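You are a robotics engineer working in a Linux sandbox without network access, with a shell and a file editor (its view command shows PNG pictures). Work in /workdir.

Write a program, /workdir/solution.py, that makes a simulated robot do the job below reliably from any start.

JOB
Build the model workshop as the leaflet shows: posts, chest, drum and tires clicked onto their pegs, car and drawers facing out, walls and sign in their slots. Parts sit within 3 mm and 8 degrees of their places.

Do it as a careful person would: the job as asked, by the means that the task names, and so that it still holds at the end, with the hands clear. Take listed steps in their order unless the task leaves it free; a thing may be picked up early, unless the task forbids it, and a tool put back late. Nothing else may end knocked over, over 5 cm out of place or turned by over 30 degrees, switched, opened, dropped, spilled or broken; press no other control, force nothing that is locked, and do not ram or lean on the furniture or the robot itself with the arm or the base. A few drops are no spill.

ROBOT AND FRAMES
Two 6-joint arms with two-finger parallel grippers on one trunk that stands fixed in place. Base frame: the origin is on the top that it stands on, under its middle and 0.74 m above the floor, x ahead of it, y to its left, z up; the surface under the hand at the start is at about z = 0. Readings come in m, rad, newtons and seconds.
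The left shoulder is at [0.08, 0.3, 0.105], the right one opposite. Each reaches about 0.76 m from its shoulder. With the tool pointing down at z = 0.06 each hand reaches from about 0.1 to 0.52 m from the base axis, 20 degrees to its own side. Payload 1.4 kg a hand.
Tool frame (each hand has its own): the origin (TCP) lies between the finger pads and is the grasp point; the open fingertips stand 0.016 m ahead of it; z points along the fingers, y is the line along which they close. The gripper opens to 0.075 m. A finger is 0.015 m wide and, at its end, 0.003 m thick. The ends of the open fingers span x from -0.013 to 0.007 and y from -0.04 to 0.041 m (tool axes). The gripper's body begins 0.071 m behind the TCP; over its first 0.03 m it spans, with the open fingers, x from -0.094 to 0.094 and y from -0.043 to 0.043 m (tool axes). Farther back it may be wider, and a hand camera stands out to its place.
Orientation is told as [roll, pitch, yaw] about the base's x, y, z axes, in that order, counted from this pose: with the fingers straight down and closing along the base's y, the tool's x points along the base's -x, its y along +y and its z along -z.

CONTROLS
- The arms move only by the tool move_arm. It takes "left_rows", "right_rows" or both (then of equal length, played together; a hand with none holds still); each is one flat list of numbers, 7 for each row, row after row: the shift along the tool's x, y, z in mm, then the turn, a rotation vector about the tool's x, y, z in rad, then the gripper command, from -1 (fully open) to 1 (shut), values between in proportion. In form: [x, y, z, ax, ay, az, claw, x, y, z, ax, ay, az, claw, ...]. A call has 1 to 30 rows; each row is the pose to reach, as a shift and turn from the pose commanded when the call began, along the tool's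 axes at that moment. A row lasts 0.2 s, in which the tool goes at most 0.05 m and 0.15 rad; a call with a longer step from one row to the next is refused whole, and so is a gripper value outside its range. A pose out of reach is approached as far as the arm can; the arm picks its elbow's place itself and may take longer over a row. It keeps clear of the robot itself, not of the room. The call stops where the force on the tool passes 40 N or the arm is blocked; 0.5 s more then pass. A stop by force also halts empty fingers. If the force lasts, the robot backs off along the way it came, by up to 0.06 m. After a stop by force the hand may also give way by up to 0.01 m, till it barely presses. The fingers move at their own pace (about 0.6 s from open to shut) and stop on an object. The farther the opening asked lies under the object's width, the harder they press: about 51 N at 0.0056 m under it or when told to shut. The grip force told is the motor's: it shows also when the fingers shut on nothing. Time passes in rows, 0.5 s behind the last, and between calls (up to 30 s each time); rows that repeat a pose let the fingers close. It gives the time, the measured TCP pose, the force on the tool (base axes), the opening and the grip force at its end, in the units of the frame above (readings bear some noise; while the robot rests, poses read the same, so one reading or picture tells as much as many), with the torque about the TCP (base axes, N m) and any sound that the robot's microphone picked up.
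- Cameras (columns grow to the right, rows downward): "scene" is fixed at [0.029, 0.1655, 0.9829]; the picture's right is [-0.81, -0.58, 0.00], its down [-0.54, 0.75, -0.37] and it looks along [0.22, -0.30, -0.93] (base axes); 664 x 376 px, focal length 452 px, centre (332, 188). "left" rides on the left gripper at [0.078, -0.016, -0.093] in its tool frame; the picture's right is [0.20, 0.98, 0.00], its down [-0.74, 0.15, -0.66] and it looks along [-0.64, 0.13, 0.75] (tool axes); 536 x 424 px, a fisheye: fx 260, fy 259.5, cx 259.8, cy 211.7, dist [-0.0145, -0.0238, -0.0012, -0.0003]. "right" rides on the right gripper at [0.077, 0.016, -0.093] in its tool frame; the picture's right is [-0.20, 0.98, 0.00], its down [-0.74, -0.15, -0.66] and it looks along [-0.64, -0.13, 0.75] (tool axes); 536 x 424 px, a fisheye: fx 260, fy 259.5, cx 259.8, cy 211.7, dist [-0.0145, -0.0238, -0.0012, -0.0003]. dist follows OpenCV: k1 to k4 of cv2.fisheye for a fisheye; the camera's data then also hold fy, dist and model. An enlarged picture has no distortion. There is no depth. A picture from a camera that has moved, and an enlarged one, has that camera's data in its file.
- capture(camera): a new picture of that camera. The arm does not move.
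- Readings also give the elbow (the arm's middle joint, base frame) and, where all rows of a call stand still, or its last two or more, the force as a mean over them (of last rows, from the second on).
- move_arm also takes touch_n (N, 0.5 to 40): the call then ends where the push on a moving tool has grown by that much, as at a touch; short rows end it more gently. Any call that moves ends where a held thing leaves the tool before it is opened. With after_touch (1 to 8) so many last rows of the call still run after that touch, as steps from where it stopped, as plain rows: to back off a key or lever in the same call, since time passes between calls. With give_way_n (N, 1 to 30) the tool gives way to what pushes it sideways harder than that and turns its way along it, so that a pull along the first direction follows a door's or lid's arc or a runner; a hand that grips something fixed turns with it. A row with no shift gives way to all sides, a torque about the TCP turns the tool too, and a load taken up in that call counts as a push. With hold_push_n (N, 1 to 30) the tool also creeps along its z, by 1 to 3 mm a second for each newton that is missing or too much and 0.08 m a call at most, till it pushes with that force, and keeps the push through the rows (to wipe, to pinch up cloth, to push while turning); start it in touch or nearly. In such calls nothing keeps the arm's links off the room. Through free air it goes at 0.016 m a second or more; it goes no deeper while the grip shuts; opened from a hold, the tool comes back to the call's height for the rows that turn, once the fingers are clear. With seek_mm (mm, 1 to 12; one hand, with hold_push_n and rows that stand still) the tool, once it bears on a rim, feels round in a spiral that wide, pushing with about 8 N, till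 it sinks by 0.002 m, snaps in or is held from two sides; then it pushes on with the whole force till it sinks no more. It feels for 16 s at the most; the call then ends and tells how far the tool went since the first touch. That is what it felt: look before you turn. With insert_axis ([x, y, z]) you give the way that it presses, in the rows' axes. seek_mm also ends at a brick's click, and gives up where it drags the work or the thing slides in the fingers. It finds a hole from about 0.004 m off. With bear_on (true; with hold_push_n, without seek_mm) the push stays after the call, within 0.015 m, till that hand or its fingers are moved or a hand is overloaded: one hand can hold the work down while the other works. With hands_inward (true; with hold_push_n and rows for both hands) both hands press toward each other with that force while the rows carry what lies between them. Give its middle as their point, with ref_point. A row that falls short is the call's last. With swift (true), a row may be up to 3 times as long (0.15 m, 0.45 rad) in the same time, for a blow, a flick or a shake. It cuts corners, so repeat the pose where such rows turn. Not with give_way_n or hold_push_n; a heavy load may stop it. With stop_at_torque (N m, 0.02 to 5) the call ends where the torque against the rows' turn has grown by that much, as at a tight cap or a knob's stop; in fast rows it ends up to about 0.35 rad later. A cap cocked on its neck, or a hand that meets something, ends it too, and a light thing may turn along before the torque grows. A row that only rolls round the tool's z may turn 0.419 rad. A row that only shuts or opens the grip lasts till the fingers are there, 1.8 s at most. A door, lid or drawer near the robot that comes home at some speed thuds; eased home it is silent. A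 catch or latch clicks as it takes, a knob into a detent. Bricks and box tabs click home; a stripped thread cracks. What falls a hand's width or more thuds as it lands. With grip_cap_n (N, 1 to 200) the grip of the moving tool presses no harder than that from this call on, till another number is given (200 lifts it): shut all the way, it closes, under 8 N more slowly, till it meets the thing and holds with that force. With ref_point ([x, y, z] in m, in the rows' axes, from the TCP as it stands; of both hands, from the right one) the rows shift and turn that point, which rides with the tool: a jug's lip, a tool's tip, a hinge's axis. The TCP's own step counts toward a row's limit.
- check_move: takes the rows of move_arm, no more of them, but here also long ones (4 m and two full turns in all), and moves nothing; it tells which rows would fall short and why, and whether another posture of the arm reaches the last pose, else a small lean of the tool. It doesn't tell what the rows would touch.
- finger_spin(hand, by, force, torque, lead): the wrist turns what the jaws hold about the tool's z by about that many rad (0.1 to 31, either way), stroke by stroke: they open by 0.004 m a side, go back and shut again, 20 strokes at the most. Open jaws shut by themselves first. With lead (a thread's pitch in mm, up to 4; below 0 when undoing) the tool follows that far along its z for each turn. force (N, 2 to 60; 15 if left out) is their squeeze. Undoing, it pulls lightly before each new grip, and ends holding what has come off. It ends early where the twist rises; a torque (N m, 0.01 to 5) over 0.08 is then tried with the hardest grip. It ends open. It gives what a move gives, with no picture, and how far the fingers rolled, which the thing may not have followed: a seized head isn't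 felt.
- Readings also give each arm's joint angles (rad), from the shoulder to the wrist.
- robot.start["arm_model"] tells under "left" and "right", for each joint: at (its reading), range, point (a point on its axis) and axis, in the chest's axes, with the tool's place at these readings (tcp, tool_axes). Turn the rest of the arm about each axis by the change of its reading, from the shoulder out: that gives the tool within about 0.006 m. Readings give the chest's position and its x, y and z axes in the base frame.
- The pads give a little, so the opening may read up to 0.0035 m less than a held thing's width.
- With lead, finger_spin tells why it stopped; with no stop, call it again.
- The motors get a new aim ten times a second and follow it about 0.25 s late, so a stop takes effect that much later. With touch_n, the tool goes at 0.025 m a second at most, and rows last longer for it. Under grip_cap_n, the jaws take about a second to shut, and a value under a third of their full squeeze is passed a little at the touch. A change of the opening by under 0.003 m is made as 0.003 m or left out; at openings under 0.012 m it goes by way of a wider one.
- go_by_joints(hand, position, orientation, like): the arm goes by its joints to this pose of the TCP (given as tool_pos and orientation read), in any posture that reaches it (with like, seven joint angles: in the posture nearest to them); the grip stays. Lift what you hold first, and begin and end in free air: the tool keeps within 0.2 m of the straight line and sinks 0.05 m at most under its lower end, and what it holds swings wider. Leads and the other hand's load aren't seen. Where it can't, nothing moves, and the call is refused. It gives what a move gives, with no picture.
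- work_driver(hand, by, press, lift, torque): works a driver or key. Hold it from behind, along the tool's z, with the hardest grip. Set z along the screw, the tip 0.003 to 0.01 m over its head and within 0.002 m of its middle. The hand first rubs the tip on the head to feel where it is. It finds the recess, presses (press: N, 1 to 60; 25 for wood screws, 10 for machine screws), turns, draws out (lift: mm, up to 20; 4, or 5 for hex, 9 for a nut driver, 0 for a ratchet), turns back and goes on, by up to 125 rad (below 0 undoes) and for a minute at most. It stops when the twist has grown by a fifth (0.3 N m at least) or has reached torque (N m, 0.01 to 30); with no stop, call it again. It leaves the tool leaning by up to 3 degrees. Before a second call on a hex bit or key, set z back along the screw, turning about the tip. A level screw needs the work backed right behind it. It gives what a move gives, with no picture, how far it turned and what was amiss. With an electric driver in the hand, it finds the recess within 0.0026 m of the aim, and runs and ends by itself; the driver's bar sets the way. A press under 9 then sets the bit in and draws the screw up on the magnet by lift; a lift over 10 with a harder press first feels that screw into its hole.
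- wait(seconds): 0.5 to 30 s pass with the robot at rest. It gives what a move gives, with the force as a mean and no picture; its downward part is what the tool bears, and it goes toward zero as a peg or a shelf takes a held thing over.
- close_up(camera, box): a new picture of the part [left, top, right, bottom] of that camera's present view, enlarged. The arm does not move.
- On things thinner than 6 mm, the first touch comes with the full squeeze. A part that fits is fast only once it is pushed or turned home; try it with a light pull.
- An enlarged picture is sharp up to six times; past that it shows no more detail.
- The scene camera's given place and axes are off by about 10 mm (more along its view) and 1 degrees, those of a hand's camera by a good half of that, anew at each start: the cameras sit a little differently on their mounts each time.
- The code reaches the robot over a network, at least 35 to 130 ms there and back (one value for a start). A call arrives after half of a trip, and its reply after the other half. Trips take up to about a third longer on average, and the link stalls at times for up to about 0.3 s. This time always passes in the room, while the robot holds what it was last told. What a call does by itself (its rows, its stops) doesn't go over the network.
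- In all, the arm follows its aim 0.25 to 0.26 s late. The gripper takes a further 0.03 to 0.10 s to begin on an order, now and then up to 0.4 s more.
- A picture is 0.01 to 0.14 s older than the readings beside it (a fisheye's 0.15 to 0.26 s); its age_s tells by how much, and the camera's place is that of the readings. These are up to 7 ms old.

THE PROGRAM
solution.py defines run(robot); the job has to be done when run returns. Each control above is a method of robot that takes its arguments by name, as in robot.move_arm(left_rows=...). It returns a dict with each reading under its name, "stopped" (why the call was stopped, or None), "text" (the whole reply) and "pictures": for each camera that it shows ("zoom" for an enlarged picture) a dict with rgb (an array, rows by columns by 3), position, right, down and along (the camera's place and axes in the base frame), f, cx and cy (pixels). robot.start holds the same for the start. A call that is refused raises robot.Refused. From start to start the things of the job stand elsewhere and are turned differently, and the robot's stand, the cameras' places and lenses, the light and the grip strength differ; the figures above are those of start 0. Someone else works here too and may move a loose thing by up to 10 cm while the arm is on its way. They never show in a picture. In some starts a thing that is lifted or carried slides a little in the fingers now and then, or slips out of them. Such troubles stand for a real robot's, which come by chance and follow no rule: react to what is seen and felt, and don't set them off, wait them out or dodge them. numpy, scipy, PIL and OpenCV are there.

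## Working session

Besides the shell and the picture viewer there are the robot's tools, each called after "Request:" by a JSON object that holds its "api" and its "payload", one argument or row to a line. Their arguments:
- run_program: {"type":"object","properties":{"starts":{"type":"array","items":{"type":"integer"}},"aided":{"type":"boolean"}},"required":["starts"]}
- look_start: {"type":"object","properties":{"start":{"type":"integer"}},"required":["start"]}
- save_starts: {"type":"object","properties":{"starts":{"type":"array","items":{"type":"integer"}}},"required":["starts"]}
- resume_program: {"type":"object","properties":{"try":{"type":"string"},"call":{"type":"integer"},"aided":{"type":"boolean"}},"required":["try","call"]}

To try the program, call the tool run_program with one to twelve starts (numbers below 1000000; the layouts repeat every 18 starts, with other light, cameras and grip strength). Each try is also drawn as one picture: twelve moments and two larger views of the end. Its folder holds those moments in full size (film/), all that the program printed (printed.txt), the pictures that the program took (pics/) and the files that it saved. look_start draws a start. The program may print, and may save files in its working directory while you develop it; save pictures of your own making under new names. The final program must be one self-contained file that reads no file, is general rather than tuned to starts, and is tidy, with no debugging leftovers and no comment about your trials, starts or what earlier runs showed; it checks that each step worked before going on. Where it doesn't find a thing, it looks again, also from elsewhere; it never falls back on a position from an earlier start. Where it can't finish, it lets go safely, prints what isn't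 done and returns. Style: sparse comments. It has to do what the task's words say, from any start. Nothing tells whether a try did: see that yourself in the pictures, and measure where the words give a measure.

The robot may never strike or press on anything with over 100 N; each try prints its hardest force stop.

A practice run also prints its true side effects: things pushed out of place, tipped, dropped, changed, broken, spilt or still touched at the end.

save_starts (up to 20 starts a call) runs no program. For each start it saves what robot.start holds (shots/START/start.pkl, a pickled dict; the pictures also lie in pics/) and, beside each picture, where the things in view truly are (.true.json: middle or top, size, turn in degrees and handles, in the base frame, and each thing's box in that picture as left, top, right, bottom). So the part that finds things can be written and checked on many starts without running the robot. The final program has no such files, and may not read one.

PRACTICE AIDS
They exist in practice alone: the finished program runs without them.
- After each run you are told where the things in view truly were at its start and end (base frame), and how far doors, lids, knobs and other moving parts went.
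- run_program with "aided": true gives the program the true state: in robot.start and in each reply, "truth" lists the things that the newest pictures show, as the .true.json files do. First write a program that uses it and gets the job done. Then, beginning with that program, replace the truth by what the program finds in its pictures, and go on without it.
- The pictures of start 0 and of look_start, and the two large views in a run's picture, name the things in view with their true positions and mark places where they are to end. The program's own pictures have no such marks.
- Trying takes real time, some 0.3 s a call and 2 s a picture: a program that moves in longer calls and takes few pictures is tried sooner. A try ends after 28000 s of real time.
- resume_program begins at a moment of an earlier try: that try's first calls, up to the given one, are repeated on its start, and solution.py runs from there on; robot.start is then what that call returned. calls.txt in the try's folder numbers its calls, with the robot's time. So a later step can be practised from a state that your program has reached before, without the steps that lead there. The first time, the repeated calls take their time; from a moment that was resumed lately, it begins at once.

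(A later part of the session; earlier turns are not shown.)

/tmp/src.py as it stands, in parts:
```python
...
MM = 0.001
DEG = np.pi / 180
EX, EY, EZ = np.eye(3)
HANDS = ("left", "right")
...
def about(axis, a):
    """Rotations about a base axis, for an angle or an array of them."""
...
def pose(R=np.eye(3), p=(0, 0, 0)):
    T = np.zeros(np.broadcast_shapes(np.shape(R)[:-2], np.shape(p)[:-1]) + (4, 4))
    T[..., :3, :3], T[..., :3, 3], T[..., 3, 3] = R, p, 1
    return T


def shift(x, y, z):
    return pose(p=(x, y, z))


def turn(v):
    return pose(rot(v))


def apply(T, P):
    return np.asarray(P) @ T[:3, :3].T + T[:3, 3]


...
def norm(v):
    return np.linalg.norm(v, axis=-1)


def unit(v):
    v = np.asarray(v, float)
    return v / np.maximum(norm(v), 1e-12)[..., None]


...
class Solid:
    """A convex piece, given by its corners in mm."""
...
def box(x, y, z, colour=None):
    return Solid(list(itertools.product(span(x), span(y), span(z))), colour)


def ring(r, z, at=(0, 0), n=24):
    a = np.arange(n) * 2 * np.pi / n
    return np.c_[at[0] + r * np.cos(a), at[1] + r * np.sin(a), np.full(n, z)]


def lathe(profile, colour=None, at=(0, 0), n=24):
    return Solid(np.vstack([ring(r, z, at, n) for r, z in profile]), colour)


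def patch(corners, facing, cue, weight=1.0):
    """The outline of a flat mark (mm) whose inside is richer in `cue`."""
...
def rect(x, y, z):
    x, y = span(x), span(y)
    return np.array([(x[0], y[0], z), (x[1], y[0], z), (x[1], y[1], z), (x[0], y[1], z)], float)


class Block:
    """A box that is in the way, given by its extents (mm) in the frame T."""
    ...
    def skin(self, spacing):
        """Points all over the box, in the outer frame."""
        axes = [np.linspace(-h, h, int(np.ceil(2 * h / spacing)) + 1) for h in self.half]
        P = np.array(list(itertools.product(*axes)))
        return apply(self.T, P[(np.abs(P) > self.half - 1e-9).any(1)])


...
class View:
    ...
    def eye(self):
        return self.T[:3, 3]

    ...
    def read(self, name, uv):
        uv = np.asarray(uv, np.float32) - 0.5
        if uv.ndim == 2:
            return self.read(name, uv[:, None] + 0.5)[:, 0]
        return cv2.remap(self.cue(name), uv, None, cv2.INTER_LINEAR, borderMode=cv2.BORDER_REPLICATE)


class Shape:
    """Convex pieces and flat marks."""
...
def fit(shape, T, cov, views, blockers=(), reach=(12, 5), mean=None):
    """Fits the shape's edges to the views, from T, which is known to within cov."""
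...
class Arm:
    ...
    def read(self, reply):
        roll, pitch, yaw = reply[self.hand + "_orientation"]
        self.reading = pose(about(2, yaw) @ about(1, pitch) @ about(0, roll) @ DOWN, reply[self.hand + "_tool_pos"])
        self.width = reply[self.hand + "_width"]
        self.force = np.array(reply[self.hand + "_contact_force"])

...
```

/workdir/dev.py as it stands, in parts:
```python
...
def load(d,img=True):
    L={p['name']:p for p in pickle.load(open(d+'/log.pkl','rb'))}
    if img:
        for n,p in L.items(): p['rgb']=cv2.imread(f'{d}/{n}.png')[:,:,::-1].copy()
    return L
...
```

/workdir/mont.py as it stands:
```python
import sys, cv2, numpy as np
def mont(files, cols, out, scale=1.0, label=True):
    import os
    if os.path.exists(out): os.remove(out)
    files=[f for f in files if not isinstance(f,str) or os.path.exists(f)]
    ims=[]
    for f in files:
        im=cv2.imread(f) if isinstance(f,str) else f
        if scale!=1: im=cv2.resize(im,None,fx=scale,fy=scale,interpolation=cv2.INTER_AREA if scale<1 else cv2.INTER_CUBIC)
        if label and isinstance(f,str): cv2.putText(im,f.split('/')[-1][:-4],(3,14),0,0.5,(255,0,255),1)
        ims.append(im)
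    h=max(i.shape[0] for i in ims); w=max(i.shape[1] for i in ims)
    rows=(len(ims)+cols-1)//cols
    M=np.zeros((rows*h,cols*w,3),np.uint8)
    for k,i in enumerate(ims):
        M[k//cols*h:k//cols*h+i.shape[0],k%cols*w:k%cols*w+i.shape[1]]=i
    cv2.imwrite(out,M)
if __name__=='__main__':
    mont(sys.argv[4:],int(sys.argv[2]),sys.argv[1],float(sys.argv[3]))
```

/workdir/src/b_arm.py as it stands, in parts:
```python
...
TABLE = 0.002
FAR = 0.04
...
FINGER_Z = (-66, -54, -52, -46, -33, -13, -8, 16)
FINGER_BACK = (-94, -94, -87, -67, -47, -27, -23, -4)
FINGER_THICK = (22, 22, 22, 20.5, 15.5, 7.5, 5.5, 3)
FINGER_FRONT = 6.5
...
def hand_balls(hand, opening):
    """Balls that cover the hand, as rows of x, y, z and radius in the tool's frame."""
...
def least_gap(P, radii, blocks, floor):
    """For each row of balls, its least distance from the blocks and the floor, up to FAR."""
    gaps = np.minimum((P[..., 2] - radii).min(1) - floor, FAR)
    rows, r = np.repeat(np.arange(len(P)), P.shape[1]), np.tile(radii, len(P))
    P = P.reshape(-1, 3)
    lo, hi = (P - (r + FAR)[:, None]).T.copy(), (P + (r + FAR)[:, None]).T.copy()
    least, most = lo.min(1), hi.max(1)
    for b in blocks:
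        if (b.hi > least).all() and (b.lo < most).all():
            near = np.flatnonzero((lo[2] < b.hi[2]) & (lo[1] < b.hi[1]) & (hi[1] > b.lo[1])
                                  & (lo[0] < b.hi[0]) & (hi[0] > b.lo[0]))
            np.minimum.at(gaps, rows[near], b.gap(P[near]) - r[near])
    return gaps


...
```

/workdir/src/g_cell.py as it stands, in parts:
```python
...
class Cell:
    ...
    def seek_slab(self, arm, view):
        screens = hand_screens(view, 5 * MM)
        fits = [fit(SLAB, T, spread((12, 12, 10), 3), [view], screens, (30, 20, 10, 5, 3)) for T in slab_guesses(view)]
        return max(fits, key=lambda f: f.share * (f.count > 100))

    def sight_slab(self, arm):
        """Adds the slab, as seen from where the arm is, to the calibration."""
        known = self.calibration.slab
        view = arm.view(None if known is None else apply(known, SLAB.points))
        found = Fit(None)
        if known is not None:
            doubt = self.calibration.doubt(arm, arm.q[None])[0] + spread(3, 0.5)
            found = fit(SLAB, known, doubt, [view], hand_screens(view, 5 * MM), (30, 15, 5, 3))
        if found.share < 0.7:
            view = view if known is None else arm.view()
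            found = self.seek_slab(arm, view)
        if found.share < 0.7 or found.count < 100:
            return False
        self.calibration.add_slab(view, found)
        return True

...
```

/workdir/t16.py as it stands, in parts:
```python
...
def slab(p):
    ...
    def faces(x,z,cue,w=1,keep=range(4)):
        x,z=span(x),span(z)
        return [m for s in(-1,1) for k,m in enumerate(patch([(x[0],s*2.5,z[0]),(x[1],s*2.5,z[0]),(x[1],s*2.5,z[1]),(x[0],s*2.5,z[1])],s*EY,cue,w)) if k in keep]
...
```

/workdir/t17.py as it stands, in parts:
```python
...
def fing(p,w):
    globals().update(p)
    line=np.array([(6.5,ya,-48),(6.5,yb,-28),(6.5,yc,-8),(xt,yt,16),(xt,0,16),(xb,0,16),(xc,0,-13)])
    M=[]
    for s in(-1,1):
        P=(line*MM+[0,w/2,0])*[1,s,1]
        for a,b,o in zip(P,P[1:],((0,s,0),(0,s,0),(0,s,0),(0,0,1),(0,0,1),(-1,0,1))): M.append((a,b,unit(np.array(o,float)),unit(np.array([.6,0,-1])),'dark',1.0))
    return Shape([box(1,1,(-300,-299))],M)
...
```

View /workdir/v/a.png

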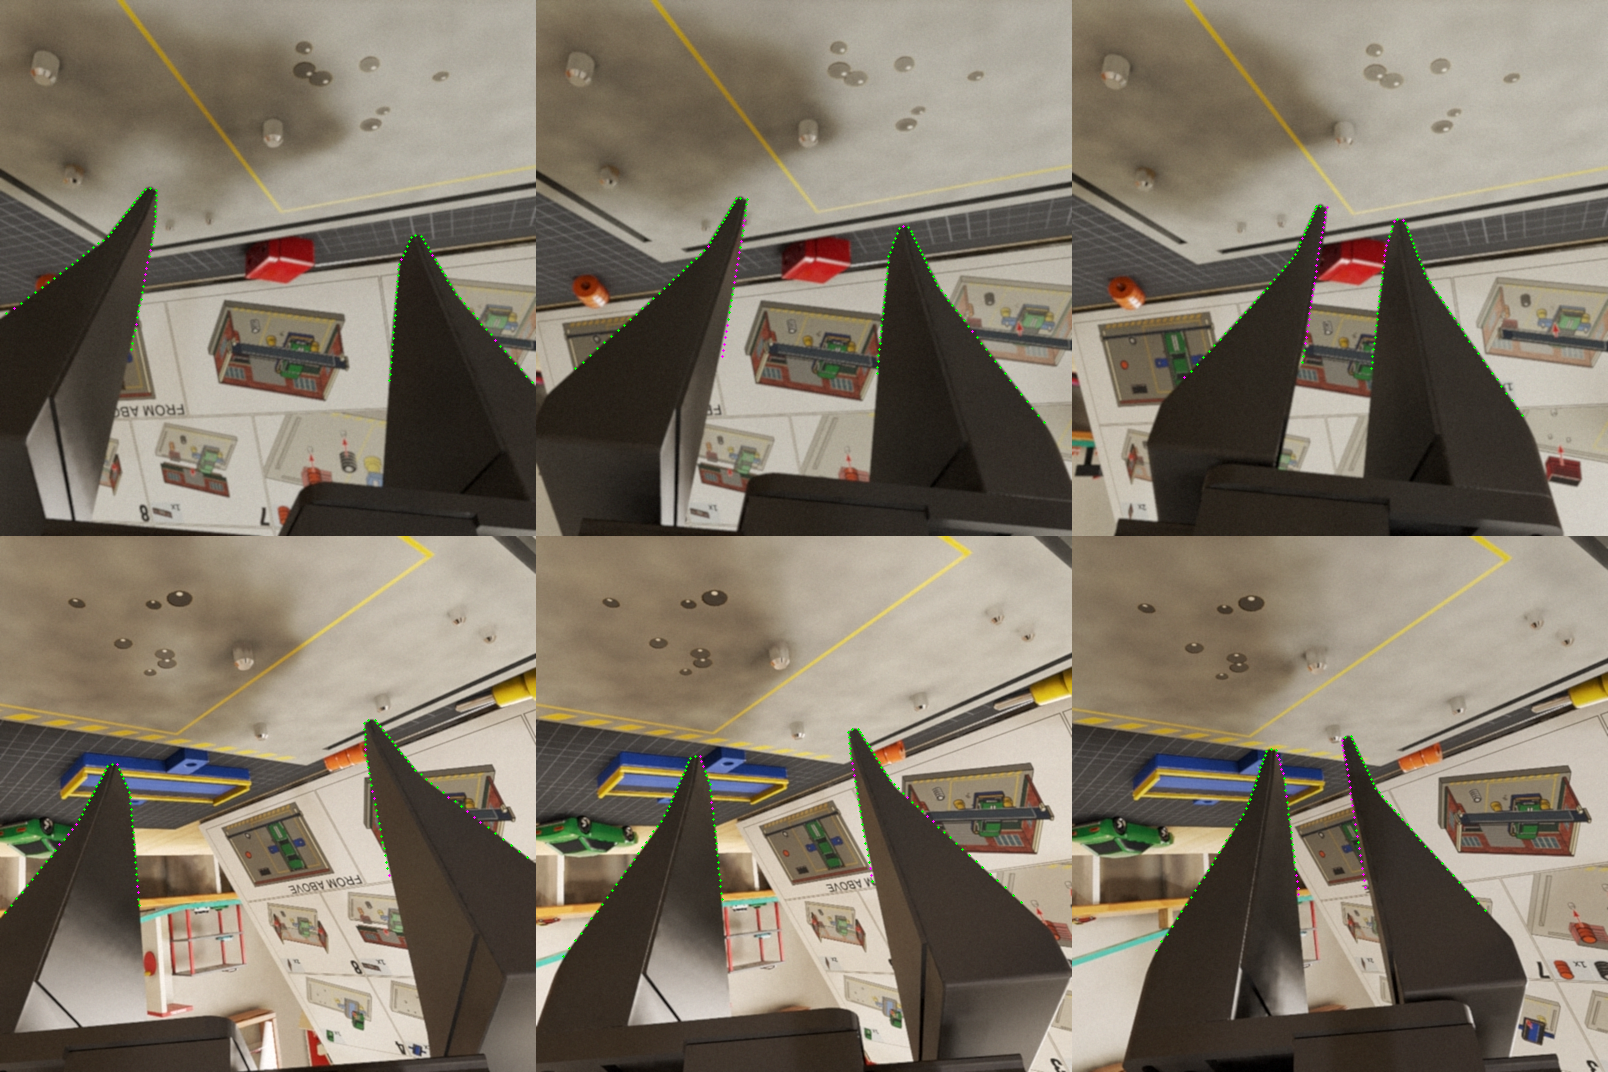

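```bash
cd /workdir && sed -i 's/(xt,0,16),(xb,0,16),(xc,0,-13)\]/(xt,y0,16),(xb,y0,16),(xc,y0,-13)]/; s/xc=-27)/xc=-27,y0=0)/' t17.py && python3 t17.py | head -12
```

```text
{'ya': 22.96, 'yb': 14.44, 'yc': 6.72, 'xt': 6.31, 'yt': 2.89, 'xb': -5.14, 'xc': -27.76, 'y0': 0.09} [0.91 0.86 0.74 0.85 0.91 0.76 0.82 0.86 0.65 0.86 0.88 0.73 0.88 0.84 0.74 0.91 0.94 0.77]
0 left [-0.3  -0.24 -1.47  0.07 -0.04 -0.09] width 0.075
       [-0.11  0.04  0.24  0.05 -0.01  0.06] 0.91 [0.15 0.14 0.28 0.22 0.24 0.35]
       [ 0.17 -0.09 -0.52  0.02 -0.11 -0.04] 0.88 [0.22 0.09 0.46 0.15 0.23 0.39]
       [ 0.06 -0.01 -0.18 -0.06 -0.09 -0.19] 0.75 [0.52 0.15 0.99 0.12 0.27 0.34]
0 right [-0.42 -0.35 -1.2   0.05 -0.02 -0.36] width 0.075
       [-0.2   0.02  0.33  0.04 -0.03  0.04] 0.85 [0.16 0.16 0.3  0.21 0.26 0.38]
       [ 0.02  0.06 -0.18  0.06 -0.1   0.17] 0.91 [0.23 0.1  0.44 0.14 0.25 0.38]
       [ 0.38  0.07 -0.63  0.05 -0.06  0.3 ] 0.75 [0.61 0.14 1.07 0.14 0.31 0.41]
7 left [ 0.01  0.58 -1.81 -0.    0.05 -0.21] width 0.0749
       [0.07 0.05 0.08 0.02 0.08 0.07] 0.81 [0.17 0.16 0.31 0.27 0.27 0.37]
       [-0.06  0.07  0.21  0.07  0.07  0.16] 0.86 [0.21 0.1  0.44 0.17 0.23 0.39]
```

```bash
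cd /workdir && cat > src/d_parts.py <<'E'


# ---------------------------------------------------------------- the kit (mm; z up, the open side toward -y)

BOTH = (-1, 1)
UPRIGHT, ON_SIDE, UPSIDE_DOWN = np.eye(3), about(1, np.pi / 2), about(0, np.pi)
ON_FACE, ON_BACK = about(0, np.pi / 2), about(0, -np.pi / 2)
LEANS = np.arange(0, 360, 6) * DEG


class Kind:
    """What is known of a part beforehand.

    bulk: boxes that cover it. rests: the ways in which it can lie. order: its symmetry about z (0 if round).
    pinches: where it can be held, as point, closing axis, width, depth past the point, and cost."""

    def __init__(self, name, shape, bulk, pinches=(), rests=(UPRIGHT,), order=1, colour=None):
        self.name, self.shape, self.rests, self.order, self.colour = name, shape, rests, order, colour
        self.blocks = [Block(*extents) for extents in bulk]
        self.skin = np.vstack([b.skin(0.014) for b in self.blocks])
        self.turns = pose(about(2, np.arange(order or 24) * 2 * np.pi / (order or 24)))
        grasps, self.widths, self.costs = [], [], []
        for (point, axis, width, depth, cost), sign in itertools.product(pinches, BOTH):
            across = turn(np.cross(EY, axis) * np.pi / 2) @ pose(about(2, (sign < 0) * np.pi) @ about(1, LEANS))
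            G = shift(*np.multiply(point, MM)) @ across @ shift(-MM, 0, (depth - 16) * MM)
            balls = np.vstack([hand_balls(hand, (width + 1.6) * MM) for hand in HANDS])
            P = balls[:, :3] @ np.swapaxes(G[:, :3, :3], 1, 2) + G[:, None, :3, 3]
            gap = np.min([s.gap(P) for s in shape.solids], 0) - 1.4 * balls[:, 3]
            grasps.append(G)
            self.widths.append(width * MM)
            self.costs.append(np.where(gap.min(1) > 0, cost, np.inf))
        self.grasps, self.widths, self.costs = np.array(grasps), np.array(self.widths), np.array(self.costs)

    def resting(self, R, xy, level=TABLE):
        """The pose in which it lies on a level, turned by R, with its middle over xy."""
        low = (self.shape.points @ np.swapaxes(R, -1, -2))[..., 2].min(-1)
        p = np.asarray(xy)[..., :2] - (R @ self.shape.centre)[..., :2]
        return pose(R, np.concatenate([p, np.broadcast_to(level - low, p.shape[:-1])[..., None]], -1))


def hole(r, z, facing, at=(0, 0)):
    return patch(ring(r, z, at, 16), facing, "dark")


def on_faces(x, z, cue, sides=range(4), y=2.5, faces=BOTH):
    """Sides of a rectangle (bottom, right, top, left) that is drawn on a plate's faces."""
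    corners = rect(x, z, 0)[:, [0, 2, 1]]
    return [patch(corners + s * y * EY, s * EY, cue)[k] for s in faces for k in sides]


def slab_kind():
    marks = patch(rect(100, (68.5, 73.5), 0), EZ, "dark") + patch(rect(120, 80, 0), EZ, "any")
    for s in BOTH:
        marks += patch(rect((s * 107.45, s * 112.5), 56, 0), EZ, "dark")
    for x, y in (((-98.2, -96.4), (-67, 57)), ((21.4, 23.2), (-67, 57)), ((-97, 22), (55.9, 57.7)),
                 ((-97, 22), (-68.1, -66.3))):
        marks += [m for m in patch(rect(x, y, 0), EZ, "paint", 0.7) if norm(m[1] - m[0]) > 0.01]
    for x in -104.8 + 13.97 * np.arange(15):
        marks += patch([(x, -78, 0), (x + 7.2, -78, 0), (x + 13.9, -71.4, 0), (x + 6.7, -71.4, 0)], EZ, "paint", 0.7)
    return Kind("slab", Shape([box(120, 80, (-17, 0))], marks), [(120, 80, (-17, 0))])


def post_kind():
    solids = [lathe([(9.4, 0), (9.4, 7.6), (8.7, 8.3)], "yellow"), lathe([(2.85, 25), (2.85, 43), (1.9, 44)], "any"),
              lathe([(6.3, 8.3), (7, 9), (7, 24.2), (6.2, 25)], "yellow")]
    pinches = [((0, 0, 18), EY, 14, 6, 0), ((0, 0, 21), EY, 14, 5.5, 0.2)]
    bulk = [(9.4, 9.4, (0, 8.3)), (7, 7, (8.3, 25)), (3, 3, (25, 44))]
    return Kind("post", Shape(solids, hole(3.1, 0, -EZ)), bulk, pinches, (UPRIGHT, about(1, 98 * DEG)), 0, "yellow")


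def drum_kind():
    solids = [lathe([(7.85, 0), (7.85, 21.8)], "orange"), lathe([(8.2, 21.8), (8.2, 23)], "orange")]
    solids += [lathe([(7.8, z - 0.6), (8.2, z), (7.8, z + 0.6)], "any") for z in (8, 15)]
    pinches = [((0, 0, 15), EY, 16, 6, 0)]
    return Kind("drum", Shape(solids, hole(3.05, 0, -EZ)), [(8, 8, (0, 23))], pinches,
                (UPRIGHT, ON_SIDE, UPSIDE_DOWN), 0, "orange")


def tires_kind():
    solids = [lathe([(8.5, 0), (9.45, 0.95), (9.45, 21.2), (8.5, 22.2)], "dark")]
    marks = hole(5, 22.2, EZ) + patch(ring(4.1, 22.2, n=16), EZ, "light") + hole(3.05, 0, -EZ)
    return Kind("tires", Shape(solids, marks), [(9.5, 9.5, (0, 22))], [((0, 0, 14), EY, 19, 6, 0)],
                (UPRIGHT, ON_SIDE, UPSIDE_DOWN), 0, "rubber")


def chest_kind():
    marks = hole(2.05, 0, -EZ, (-10, 0)) + hole(2.05, 0, -EZ, (10, 0)) + patch(rect(16, 7.2, 28), EZ, "dark")
    marks += on_faces(16, (5.3, 6.5), "dark", (0, 2), 7.7)
    pinches = [((0, 0, 19), EY, 15.4, 7, 0), ((0, 0, 18), EX, 33.6, 5.5, 0.2), ((0, 0, 14), EZ, 28, 5.5, 0.4)]
    rests = (UPRIGHT, ON_FACE, ON_BACK, UPSIDE_DOWN, ON_SIDE, ON_SIDE.T)
    return Kind("chest", Shape([box(16.8, 7.7, (0, 27.3), "red")], marks), [(17, 8, (0, 28))], pinches, rests, 1, "red")


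def deck_kind():
    solids = [box(24.7, 58, (0, 8.7), "blue"), box(51, 8, (0, 8.5), "blue")]
    marks = [m for m in patch(rect(11, 52, 8.8), EZ, "blue") if abs(m[2][0]) > 0.5]
    for s in BOTH:
        solids += [box((s * 22.6, s * 24.9), 58, (8.7, 11.5), "yellow"), box(22.4, (s * 56, s * 58), (8.7, 14.5), "yellow")]
        marks += hole(3.5, 8.5, EZ, (s * 43, 0)) + hole(3.5, 0, -EZ, (s * 43, 0))
    pinches = [((0, s * y, 7), EX, 49.6, 5, cost) for s in BOTH for y, cost in ((18, 0), (32, 0.8))]
    return Kind("deck", Shape(solids, marks), [(25, 58, (0, 15)), (51, 8, (0, 9))], pinches, order=2, colour="blue")


def car_kind():
    def mirrored(points):
        return [(s * x, y, z) for x, y, z in points for s in BOTH]

    body = [(16.8, -52.5, 8.5), (16.8, -52.5, 13.5), (4, -52.5, 15), (19.2, -37.5, 5), (19.2, -37.5, 17),
            (18.2, -45.5, 5.5), (17.9, -46.5, 16.5), (4, -47.5, 18.3), (4, -19.5, 19.7), (18.9, -19.5, 18),
            (19.2, 36.5, 5), (19.2, 36.5, 17.7), (4, 36.5, 19.7), (17.2, 52.5, 7.8), (17.2, 52.5, 15.2),
            (4, 52.5, 16.7), (18.2, 46.5, 5.5), (4, 47.5, 19)]
    cabin = [(16.7, -18.5, 18.2), (16.7, 35.5, 18.2), (14.2, -5, 28), (14.2, 19.5, 28)]
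    solids = [Solid(mirrored(body), "green"), Solid(mirrored(cabin)), box(19, 35, (0, 4))]
    marks = []
    for s in BOTH:
        marks += patch([(s, -19.5, 20.4), (s, -48.4, 18.5), (s * 4.5, -48.4, 18.5), (s * 4.5, -19.5, 20.4)], EZ, "light")
        marks += patch([(s * 17.2, -17, 18.9), (s * 17.2, 33.6, 18.9), (s * 14.9, 18.7, 27.3), (s * 14.9, -3.8, 27.3)],
                       unit(s * EX + 0.3 * EZ), "dark")
    for low, high in (((15.6, -16, 20), (14.3, -4.7, 28.3)), ((15.2, 33.8, 19.2), (12.6, 20.4, 28.1))):
        a, b, c, d = mirrored([low, high])
        marks += patch([a, b, d, c], unit(np.sign(low[1]) * EY + 1.3 * EZ), "dark")
    pinches = [((0, y, 13), EX, 38.5, 6, abs(y) / 40) for y in (0, -16, 16)]
    return Kind("car", Shape(solids, marks, 0), [(20, 52.5, (0, 20)), (17, (-18, 35), (20, 29))], pinches, colour="green")


def plate_pinches(xs, z, depth):
    return [((x, 0, z), EY, 5, depth, (x / 45) ** 2) for x in xs]


def long_wall_kind():
    marks = on_faces(34, (0, 62), "any", (1, 2, 3))
    for s in BOTH:
        marks += on_faces((s * 51.1, s * 97.1), (33, 64), "light")
        marks += on_faces((s * 34, s * 112.5), (20.1, 23.3), "light", (0, 2))
    shape = Shape([box(112.5, 2.5, (0, 80), "any"), box(99.5, 2.3, (-9.5, 0))], marks)
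    return Kind("long wall", shape, [(112.5, 2.5, (-9.5, 80))], plate_pinches((0, -25, 25, -50, 50), 68, 12), order=2)


def side_wall_kind():
    solids = [box(68, 2.5, (0, 67.8), "any"), box(55, 2.3, (-9.5, 0))]
    for end, notch, lead in ((-68, -56.75, -59.75), (68, -51.3, -48.3)):
        outline = ((end, 67.8), (end, 80), (lead, 80), (notch, 77), (notch, 67.8))
        solids.append(Solid([(x, s * 2.6, z) for x, z in outline for s in BOTH], "light"))
    marks = on_faces(27.4, (27.5, 54.4), "light") + on_faces(68, (17.1, 19.8), "light", (0, 2))
    return Kind("side wall", Shape(solids, marks, 0), [(68, 2.5, (-9.5, 80))],
                plate_pinches((0, -18, 18, -34, 36), 68, 12))


def sign_kind():
    solids = [box(117, 2.3, (0, 27.6), "blue")] + [box((s * 117, s * 122), 6, (0, 28), "light") for s in BOTH]
    bulk = [(117, 2.5, (0, 28))] + [((s * 117, s * 122), 6, (0, 28)) for s in BOTH]
    return Kind("sign", Shape(solids), bulk, plate_pinches((0, -25, 25, -50, 50), 19, 7), order=2, colour="blue")


SLAB, POST, DRUM, TIRES, CHEST = slab_kind(), post_kind(), drum_kind(), tires_kind(), chest_kind()
DECK, CAR, LONG_WALL, SIDE_WALL, SIGN = deck_kind(), car_kind(), long_wall_kind(), side_wall_kind(), sign_kind()


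def seat(x, y, z=0, yaw=0):
    return pose(about(2, yaw * DEG), np.array([x, y, z]) * MM)


# The leaflet's steps: each part with its place on the slab.
STEPS = [(POST, seat(-81, 2)), (POST, seat(5, 2)), (DECK, seat(-38, 2, 25)), (CAR, seat(-38, 2, 33.7)),
         (CHEST, seat(62, 48)), (TIRES, seat(52, -44)), (DRUM, seat(82, 0)), (LONG_WALL, seat(0, 71)),
         (SIDE_WALL, seat(-110, 0, 0, 90)), (SIDE_WALL, seat(110, 0, 0, 90)), (SIGN, seat(0, -54, 68))]
E
python3 - <<'E'
import re
p='/workdir/src/b_arm.py';s=open(p).read()
s=s.replace("FINGER_THICK = (22, 22, 22, 20.5, 15.5, 7.5, 5.5, 3)","FINGER_THICK = (23, 23, 23, 22, 16.5, 8.6, 6.7, 3)")
s=s.replace("FINGER_BACK = (-94, -94, -87, -67, -47, -27, -23, -4)","FINGER_BACK = (-94, -94, -87, -67, -47, -27.5, -23.6, -5)")
s=s.replace("gaps = np.minimum((P[..., 2] - radii).min(1) - floor, FAR)","gaps = np.minimum((P[..., 2] - radii - floor).min(1), FAR)")
open(p,'w').write(s)
p='/workdir/src/g_cell.py';s=open(p).read()
s=s.replace("fit(SLAB,","fit(SLAB.shape,").replace("SLAB.points","SLAB.shape.points")
open(p,'w').write(s)
E
python3 -c "
import time;t=time.time()
from dev import *
print(time.time()-t)
for k in (POST,DRUM,TIRES,CHEST,DECK,CAR,LONG_WALL,SIDE_WALL,SIGN): print(k.name,k.grasps.shape,np.isfinite(k.costs).sum(1),len(k.skin))
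"; cat fake.py | head -30; python3 - <<'E'
import json,glob
for st in range(18):
    t=json.load(open(glob.glob(f'/workdir/shots/{st}/pics/*scene*.true.json')[0]))['things']
    print(st,' '.join(f"{x['name'].split()[-1][:4]}:{x['centre'][0]:.2f},{x['centre'][1]:.2f},{x['yaw']:.0f}/{x['tilt']}" for x in t if any(n in x['name'] for n in('slab','post','deck','coupe','chest','drum','tire','sign'))))
E
```

```text
1.7664802074432373
post (4, 60, 4, 4) [33 33 38 38] 42
drum (2, 60, 4, 4) [60 60] 26
tires (2, 60, 4, 4) [60 60] 26
chest (6, 60, 4, 4) [60 60 60 60 60 60] 34
deck (8, 60, 4, 4) [36 35 46 45 35 36 45 46] 180
car (6, 60, 4, 4) [53 54 52 51 51 52] 134
long wall (10, 60, 4, 4) [15 15 12 16 16 12 15 16 16 15] 288
side wall (10, 60, 4, 4) [18 18 28 26 26 28 30 28 29 30] 176
sign (10, 60, 4, 4) [22 22 29 28 28 29 29 29 29 29] 132
# kinematic stand-in for the robot: checks row limits and code paths, no pictures
from dev import *
S=pickle.load(open('shots/0/start.pkl','rb'))
class Fake:
    Refused=Exception;replay=1
    def __init__(s): s.start=S;s.T={h:toolpose(S,h) for h in HANDS};s.t=0
    def move_arm(s,**k):
        for h in HANDS:
            if h+'_rows' in k:
                R=np.reshape(k[h+'_rows'],(-1,7));assert len(R)<=30,len(R)
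                P=[s.T[h]]+[s.T[h]@pose(rot(r[3:6]),r[:3]*MM) for r in R]
                for a,b in zip(P,P[1:]): d=delta(a,b);assert norm(d[:3])<0.05 and norm(d[3:])<0.15,d
                s.T[h]=P[-1];s.t+=0.5+0.2*len(R)
        r=dict(S,clock=s.t)
        from scipy.spatial.transform import Rotation as Ro
        for h in HANDS: r[h+'_tool_pos']=s.T[h][:3,3];r[h+'_orientation']=Ro.from_matrix(s.T[h][:3,:3]@DOWN).as_euler('xyz')
        return r
if __name__=='__main__':
    f=Fake();c=Cell(f);print([a.q for a in c.arms]);c.rise();print([a.q for a in c.arms])
    for arm in c.arms:
        c.park(c.other(arm));print('park',f.t,c.other(arm).T[:3,3])
        for k in range(6):
            t0=time.time();Q=arm.vantages(np.array([0.3,0,0.02]),(0.17,0.33),lambda E,Q:c.rng.random(len(Q)));t1=time.time()
            arm.travel(Q[0]);print(Q[0],arm.T[:3,3],round(f.t,1),round(t1-t0,2),round(time.time()-t1,2))
    c.calibration.slab=shift(0.3,0,0.02);print(np.sqrt(np.diag(c.calibration.doubt(arm,Q)[0])))
0 slab:0.35,-0.04,-95/0 sign:0.39,0.13,-6/0 deck:0.32,-0.24,-111/0 coup:0.20,-0.37,-98/1 post:0.18,-0.08,13/98 post:0.37,-0.36,112/98 ches:0.47,-0.10,129/90 drum:0.46,-0.26,149/90 stac:0.44,-0.37,31/0
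1 slab:0.19,0.06,-179/0 sign:0.33,0.16,-4/0 deck:0.36,-0.14,-171/0 coup:0.21,-0.21,-24/0 post:0.15,-0.12,146/95 post:0.19,-0.34,-6/98 ches:0.37,0.04,138/90 drum:0.34,-0.34,-51/90 stac:0.36,-0.23,130/0
2 slab:0.23,0.05,157/0 sign:0.33,0.23,7/0 deck:0.42,-0.17,-73/0 coup:0.41,-0.29,-163/3 post:0.45,0.08,51/98 post:0.27,-0.25,-174/95 ches:0.47,-0.06,76/90 drum:0.26,-0.13,-173/90 stac:0.50,-0.27,-57/0
3 slab:0.38,-0.01,-94/0 sign:0.36,0.18,-5/0 deck:0.32,-0.20,-100/0 coup:0.28,-0.33,76/1 post:0.19,-0.28,24/98 post:0.40,-0.29,-6/98 ches:0.23,0.06,156/90 drum:0.43,-0.18,-60/90 stac:0.18,-0.10,-15/9
4 slab:0.39,0.02,-95/0 sign:0.40,0.18,-3/0 deck:0.26,-0.19,-86/0 coup:0.28,-0.32,-161/0 post:0.26,-0.01,23/98 post:0.38,-0.26,142/98 ches:0.41,-0.20,-103/90 drum:0.51,-0.01,-137/90 stac:0.48,-0.24,176/0
5 slab:0.31,-0.01,-175/0 sign:0.36,0.14,7/0 deck:0.33,-0.23,-79/0 coup:0.43,-0.36,-52/1 post:0.51,-0.27,-36/95 post:0.26,-0.37,-144/95 ches:0.34,-0.32,9/90 drum:0.48,0.03,-154/90 stac:0.27,-0.13,-125/0
6 slab:0.29,0.07,-168/0 sign:0.34,0.27,1/0 deck:0.32,-0.13,-83/0 coup:0.30,-0.26,-107/1 post:0.14,0.20,-17/98 post:0.46,0.07,-166/98 drum:0.39,-0.25,-75/98 stac:0.45,-0.12,112/0
7 slab:0.33,0.06,3/0 sign:0.36,0.24,2/0 deck:0.40,-0.10,-84/0 coup:0.39,-0.27,-32/0 post:0.48,0.08,-10/95 post:0.29,-0.18,-115/98 ches:0.22,-0.11,-24/92 drum:0.48,-0.01,72/90 stac:0.29,-0.25,-48/0
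8 slab:0.29,-0.01,1/0 sign:0.34,0.14,4/0 deck:0.40,-0.18,-122/0 coup:0.43,-0.37,57/1 post:0.20,-0.14,164/91 post:0.27,-0.32,63/98 ches:0.27,-0.22,-78/90 drum:0.35,-0.36,115/90 stac:0.27,-0.37,-57/0
9 slab:0.29,0.02,-90/0 sign:0.33,0.37,-3/0 deck:0.31,-0.17,-91/0 coup:0.33,-0.30,111/1 post:0.17,0.15,32/98 post:0.42,-0.25,31/95 ches:0.39,-0.16,-93/0 drum:0.43,-0.09,-93/90
10 slab:0.38,-0.06,-92/0 sign:0.40,0.12,-5/0 deck:0.35,-0.28,-84/0 coup:0.39,-0.39,171/0 post:0.25,0.03,169/95 post:0.22,-0.25,145/90 ches:0.46,-0.32,-22/90 drum:0.50,0.05,14/90 stac:0.24,-0.34,-172/0
11 slab:0.28,-0.04,-162/0 sign:0.34,0.12,6/0 deck:0.37,-0.24,-83/0 coup:0.34,-0.38,147/0 post:0.47,-0.27,-61/98 post:0.22,-0.32,140/103 ches:0.45,0.00,75/90 drum:0.27,-0.23,-140/90 stac:0.29,-0.28,9/0
12 slab:0.37,0.05,-85/0 sign:0.47,0.12,-86/0 deck:0.40,-0.17,-62/0 coup:0.37,-0.30,176/3 post:0.24,-0.07,-159/95 post:0.28,-0.17,173/95 ches:0.29,-0.24,42/90 drum:0.46,-0.28,106/90 stac:0.24,0.12,-37/0
13 slab:0.34,-0.03,-92/0 sign:0.23,0.10,90/0 deck:0.34,-0.23,-84/0 coup:0.39,-0.38,90/1 post:0.32,-0.40,-103/95 post:0.25,-0.35,1/98 ches:0.48,-0.21,65/90 drum:0.23,-0.26,48/90 stac:0.47,-0.27,-4/0
14 slab:0.29,-0.04,176/0 sign:0.38,0.18,-3/0 deck:0.33,-0.20,-97/0 coup:0.37,-0.34,-116/1 post:0.23,-0.21,115/95 post:0.28,-0.34,-123/90 ches:0.44,0.10,174/90 drum:0.47,-0.29,92/90 stac:0.21,-0.30,-100/0
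15 slab:0.34,0.10,-89/0 sign:0.35,0.24,0/0 deck:0.32,-0.16,-84/0 coup:0.21,-0.06,178/1 post:0.14,-0.12,25/98 post:0.45,-0.17,-2/95 ches:0.42,-0.09,-137/90 drum:0.24,0.02,93/90 stac:0.45,-0.03,173/0
16 slab:0.24,0.04,-3/0 sign:0.39,0.18,-3/0 deck:0.33,-0.23,-95/0 coup:0.46,-0.34,-65/1 post:0.18,-0.08,36/98 post:0.46,-0.13,135/98 ches:0.22,-0.20,101/86 drum:0.47,0.13,-165/90 stac:0.44,-0.02,-47/0
17 slab:0.30,0.07,-179/0 sign:0.34,0.19,4/0 deck:0.33,-0.18,-96/0 coup:0.39,-0.33,54/1 post:0.24,-0.06,-135/98 post:0.29,-0.09,15/98 ches:0.47,0.02,107/90 drum:0.23,-0.21,176/90 stac:0.46,-0.19,-160/0
```

```bash
cd /workdir && python3 - <<'E'
from dev import *
import json
for st in range(18):
    T={}
    for f in glob.glob(f'/workdir/shots/{st}/pics/*.true.json'):
        for x in json.load(open(f))['things']: T[x['name']+str(x['centre'])]=x
    L=[x for x in T.values() if 'long' in x['name']][0];W=pose(about(2,L['yaw']*DEG),L['centre'][:2]+[0])
    print(st,L['centre'][:2],L['yaw'],[(x['name'][:8],np.round(apply(inv(W),x['centre'])*1000)[:2].tolist(),x['yaw']-L['yaw']) for x in T.values() if any(n in x['name'] for n in('leaflet','sign','dash'))],len(T))
print(set(x['name'] for x in T.values()))
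E
```

```text
0 [0.4, 0.268] -6.0 [('workshop', [1.0, -136.0], 0.0), ('dashboar', [10.0, 108.0], -90.0)] 16
1 [0.339, 0.296] -4.0 [('workshop', [-2.0, -135.0], 0.0), ('dashboar', [11.0, 107.0], -90.0), ('model wo', [241.0, -404.0], -90.0)] 16
2 [0.314, 0.36] 7.0 [('workshop', [1.0, -135.0], 0.0), ('flat box', [242.0, 42.0], 90.0), ('dashboar', [10.0, 108.0], -90.0)] 16
3 [0.376, 0.311] -5.0 [('workshop', [-1.0, -136.0], 0.0), ('dashboar', [10.0, 107.0], -90.0)] 16
4 [0.41, 0.317] -3.0 [('workshop', [0.0, -134.0], 0.0), ('dashboar', [10.0, 108.0], -90.0)] 16
5 [0.343, 0.279] 7.0 [('workshop', [-1.0, -136.0], 0.0), ('dashboar', [10.0, 107.0], -90.0), ('flat box', [242.0, 41.0], 90.0)] 16
6 [0.338, 0.402] 1.0 [('workshop', [1.0, -135.0], 0.0), ('model wo', [245.0, -402.0], -90.0), ('flat box', [241.0, 43.0], 90.0), ('dashboar', [10.0, 108.0], -90.0)] 16
7 [0.353, 0.374] 2.0 [('workshop', [1.0, -135.0], 0.0), ('dashboar', [10.0, 107.0], -90.0), ('flat box', [242.0, 44.0], 90.0)] 16
8 [0.325, 0.271] 4.0 [('workshop', [2.0, -134.0], 0.0), ('dashboar', [10.0, 108.0], -90.0), ('flat box', [242.0, 44.0], 90.0)] 16
9 [0.327, 0.334] -1.0 [('workshop', [6.0, 35.0], -2.0), ('dashboar', [10.0, 107.0], -90.0)] 16
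10 [0.415, 0.251] -5.0 [('workshop', [-0.0, -136.0], 0.0), ('dashboar', [10.0, 107.0], -90.0)] 16
11 [0.322, 0.258] 6.0 [('workshop', [-1.0, -135.0], 0.0), ('dashboar', [10.0, 108.0], -90.0)] 16
12 [0.343, 0.357] 5.0 [('workshop', [106.0, -246.0], -91.0), ('dashboar', [9.0, 108.0], -90.0), ('flat box', [241.0, 43.0], 90.0)] 16
13 [0.379, 0.266] 0.0 [('workshop', [-144.0, -169.0], 90.0), ('dashboar', [9.0, 107.0], -90.0)] 16
14 [0.383, 0.311] -3.0 [('workshop', [1.0, -135.0], 0.0), ('dashboar', [9.0, 107.0], -90.0)] 16
15 [0.346, 0.375] 0.0 [('workshop', [0.0, -135.0], 0.0), ('dashboar', [9.0, 107.0], -90.0), ('flat box', [241.0, 43.0], 90.0)] 16
16 [0.397, 0.319] -3.0 [('workshop', [1.0, -135.0], 0.0), ('dashboar', [9.0, 108.0], -90.0)] 16
17 [0.334, 0.324] 4.0 [('workshop', [1.0, -135.0], 0.0), ('dashboar', [9.0, 107.0], -90.0), ('flat box', [242.0, 42.0], 90.0)] 16
{'long brick wall', 'push bar', 'tire stack', 'lift deck', 'notched brick wall', 'flat box leaflet', 'dashboard', 'show coupe', 'workshop floor slab', 'lift post', 'windshield', 'tool chest', 'workshop sign', 'oil drum'}
```

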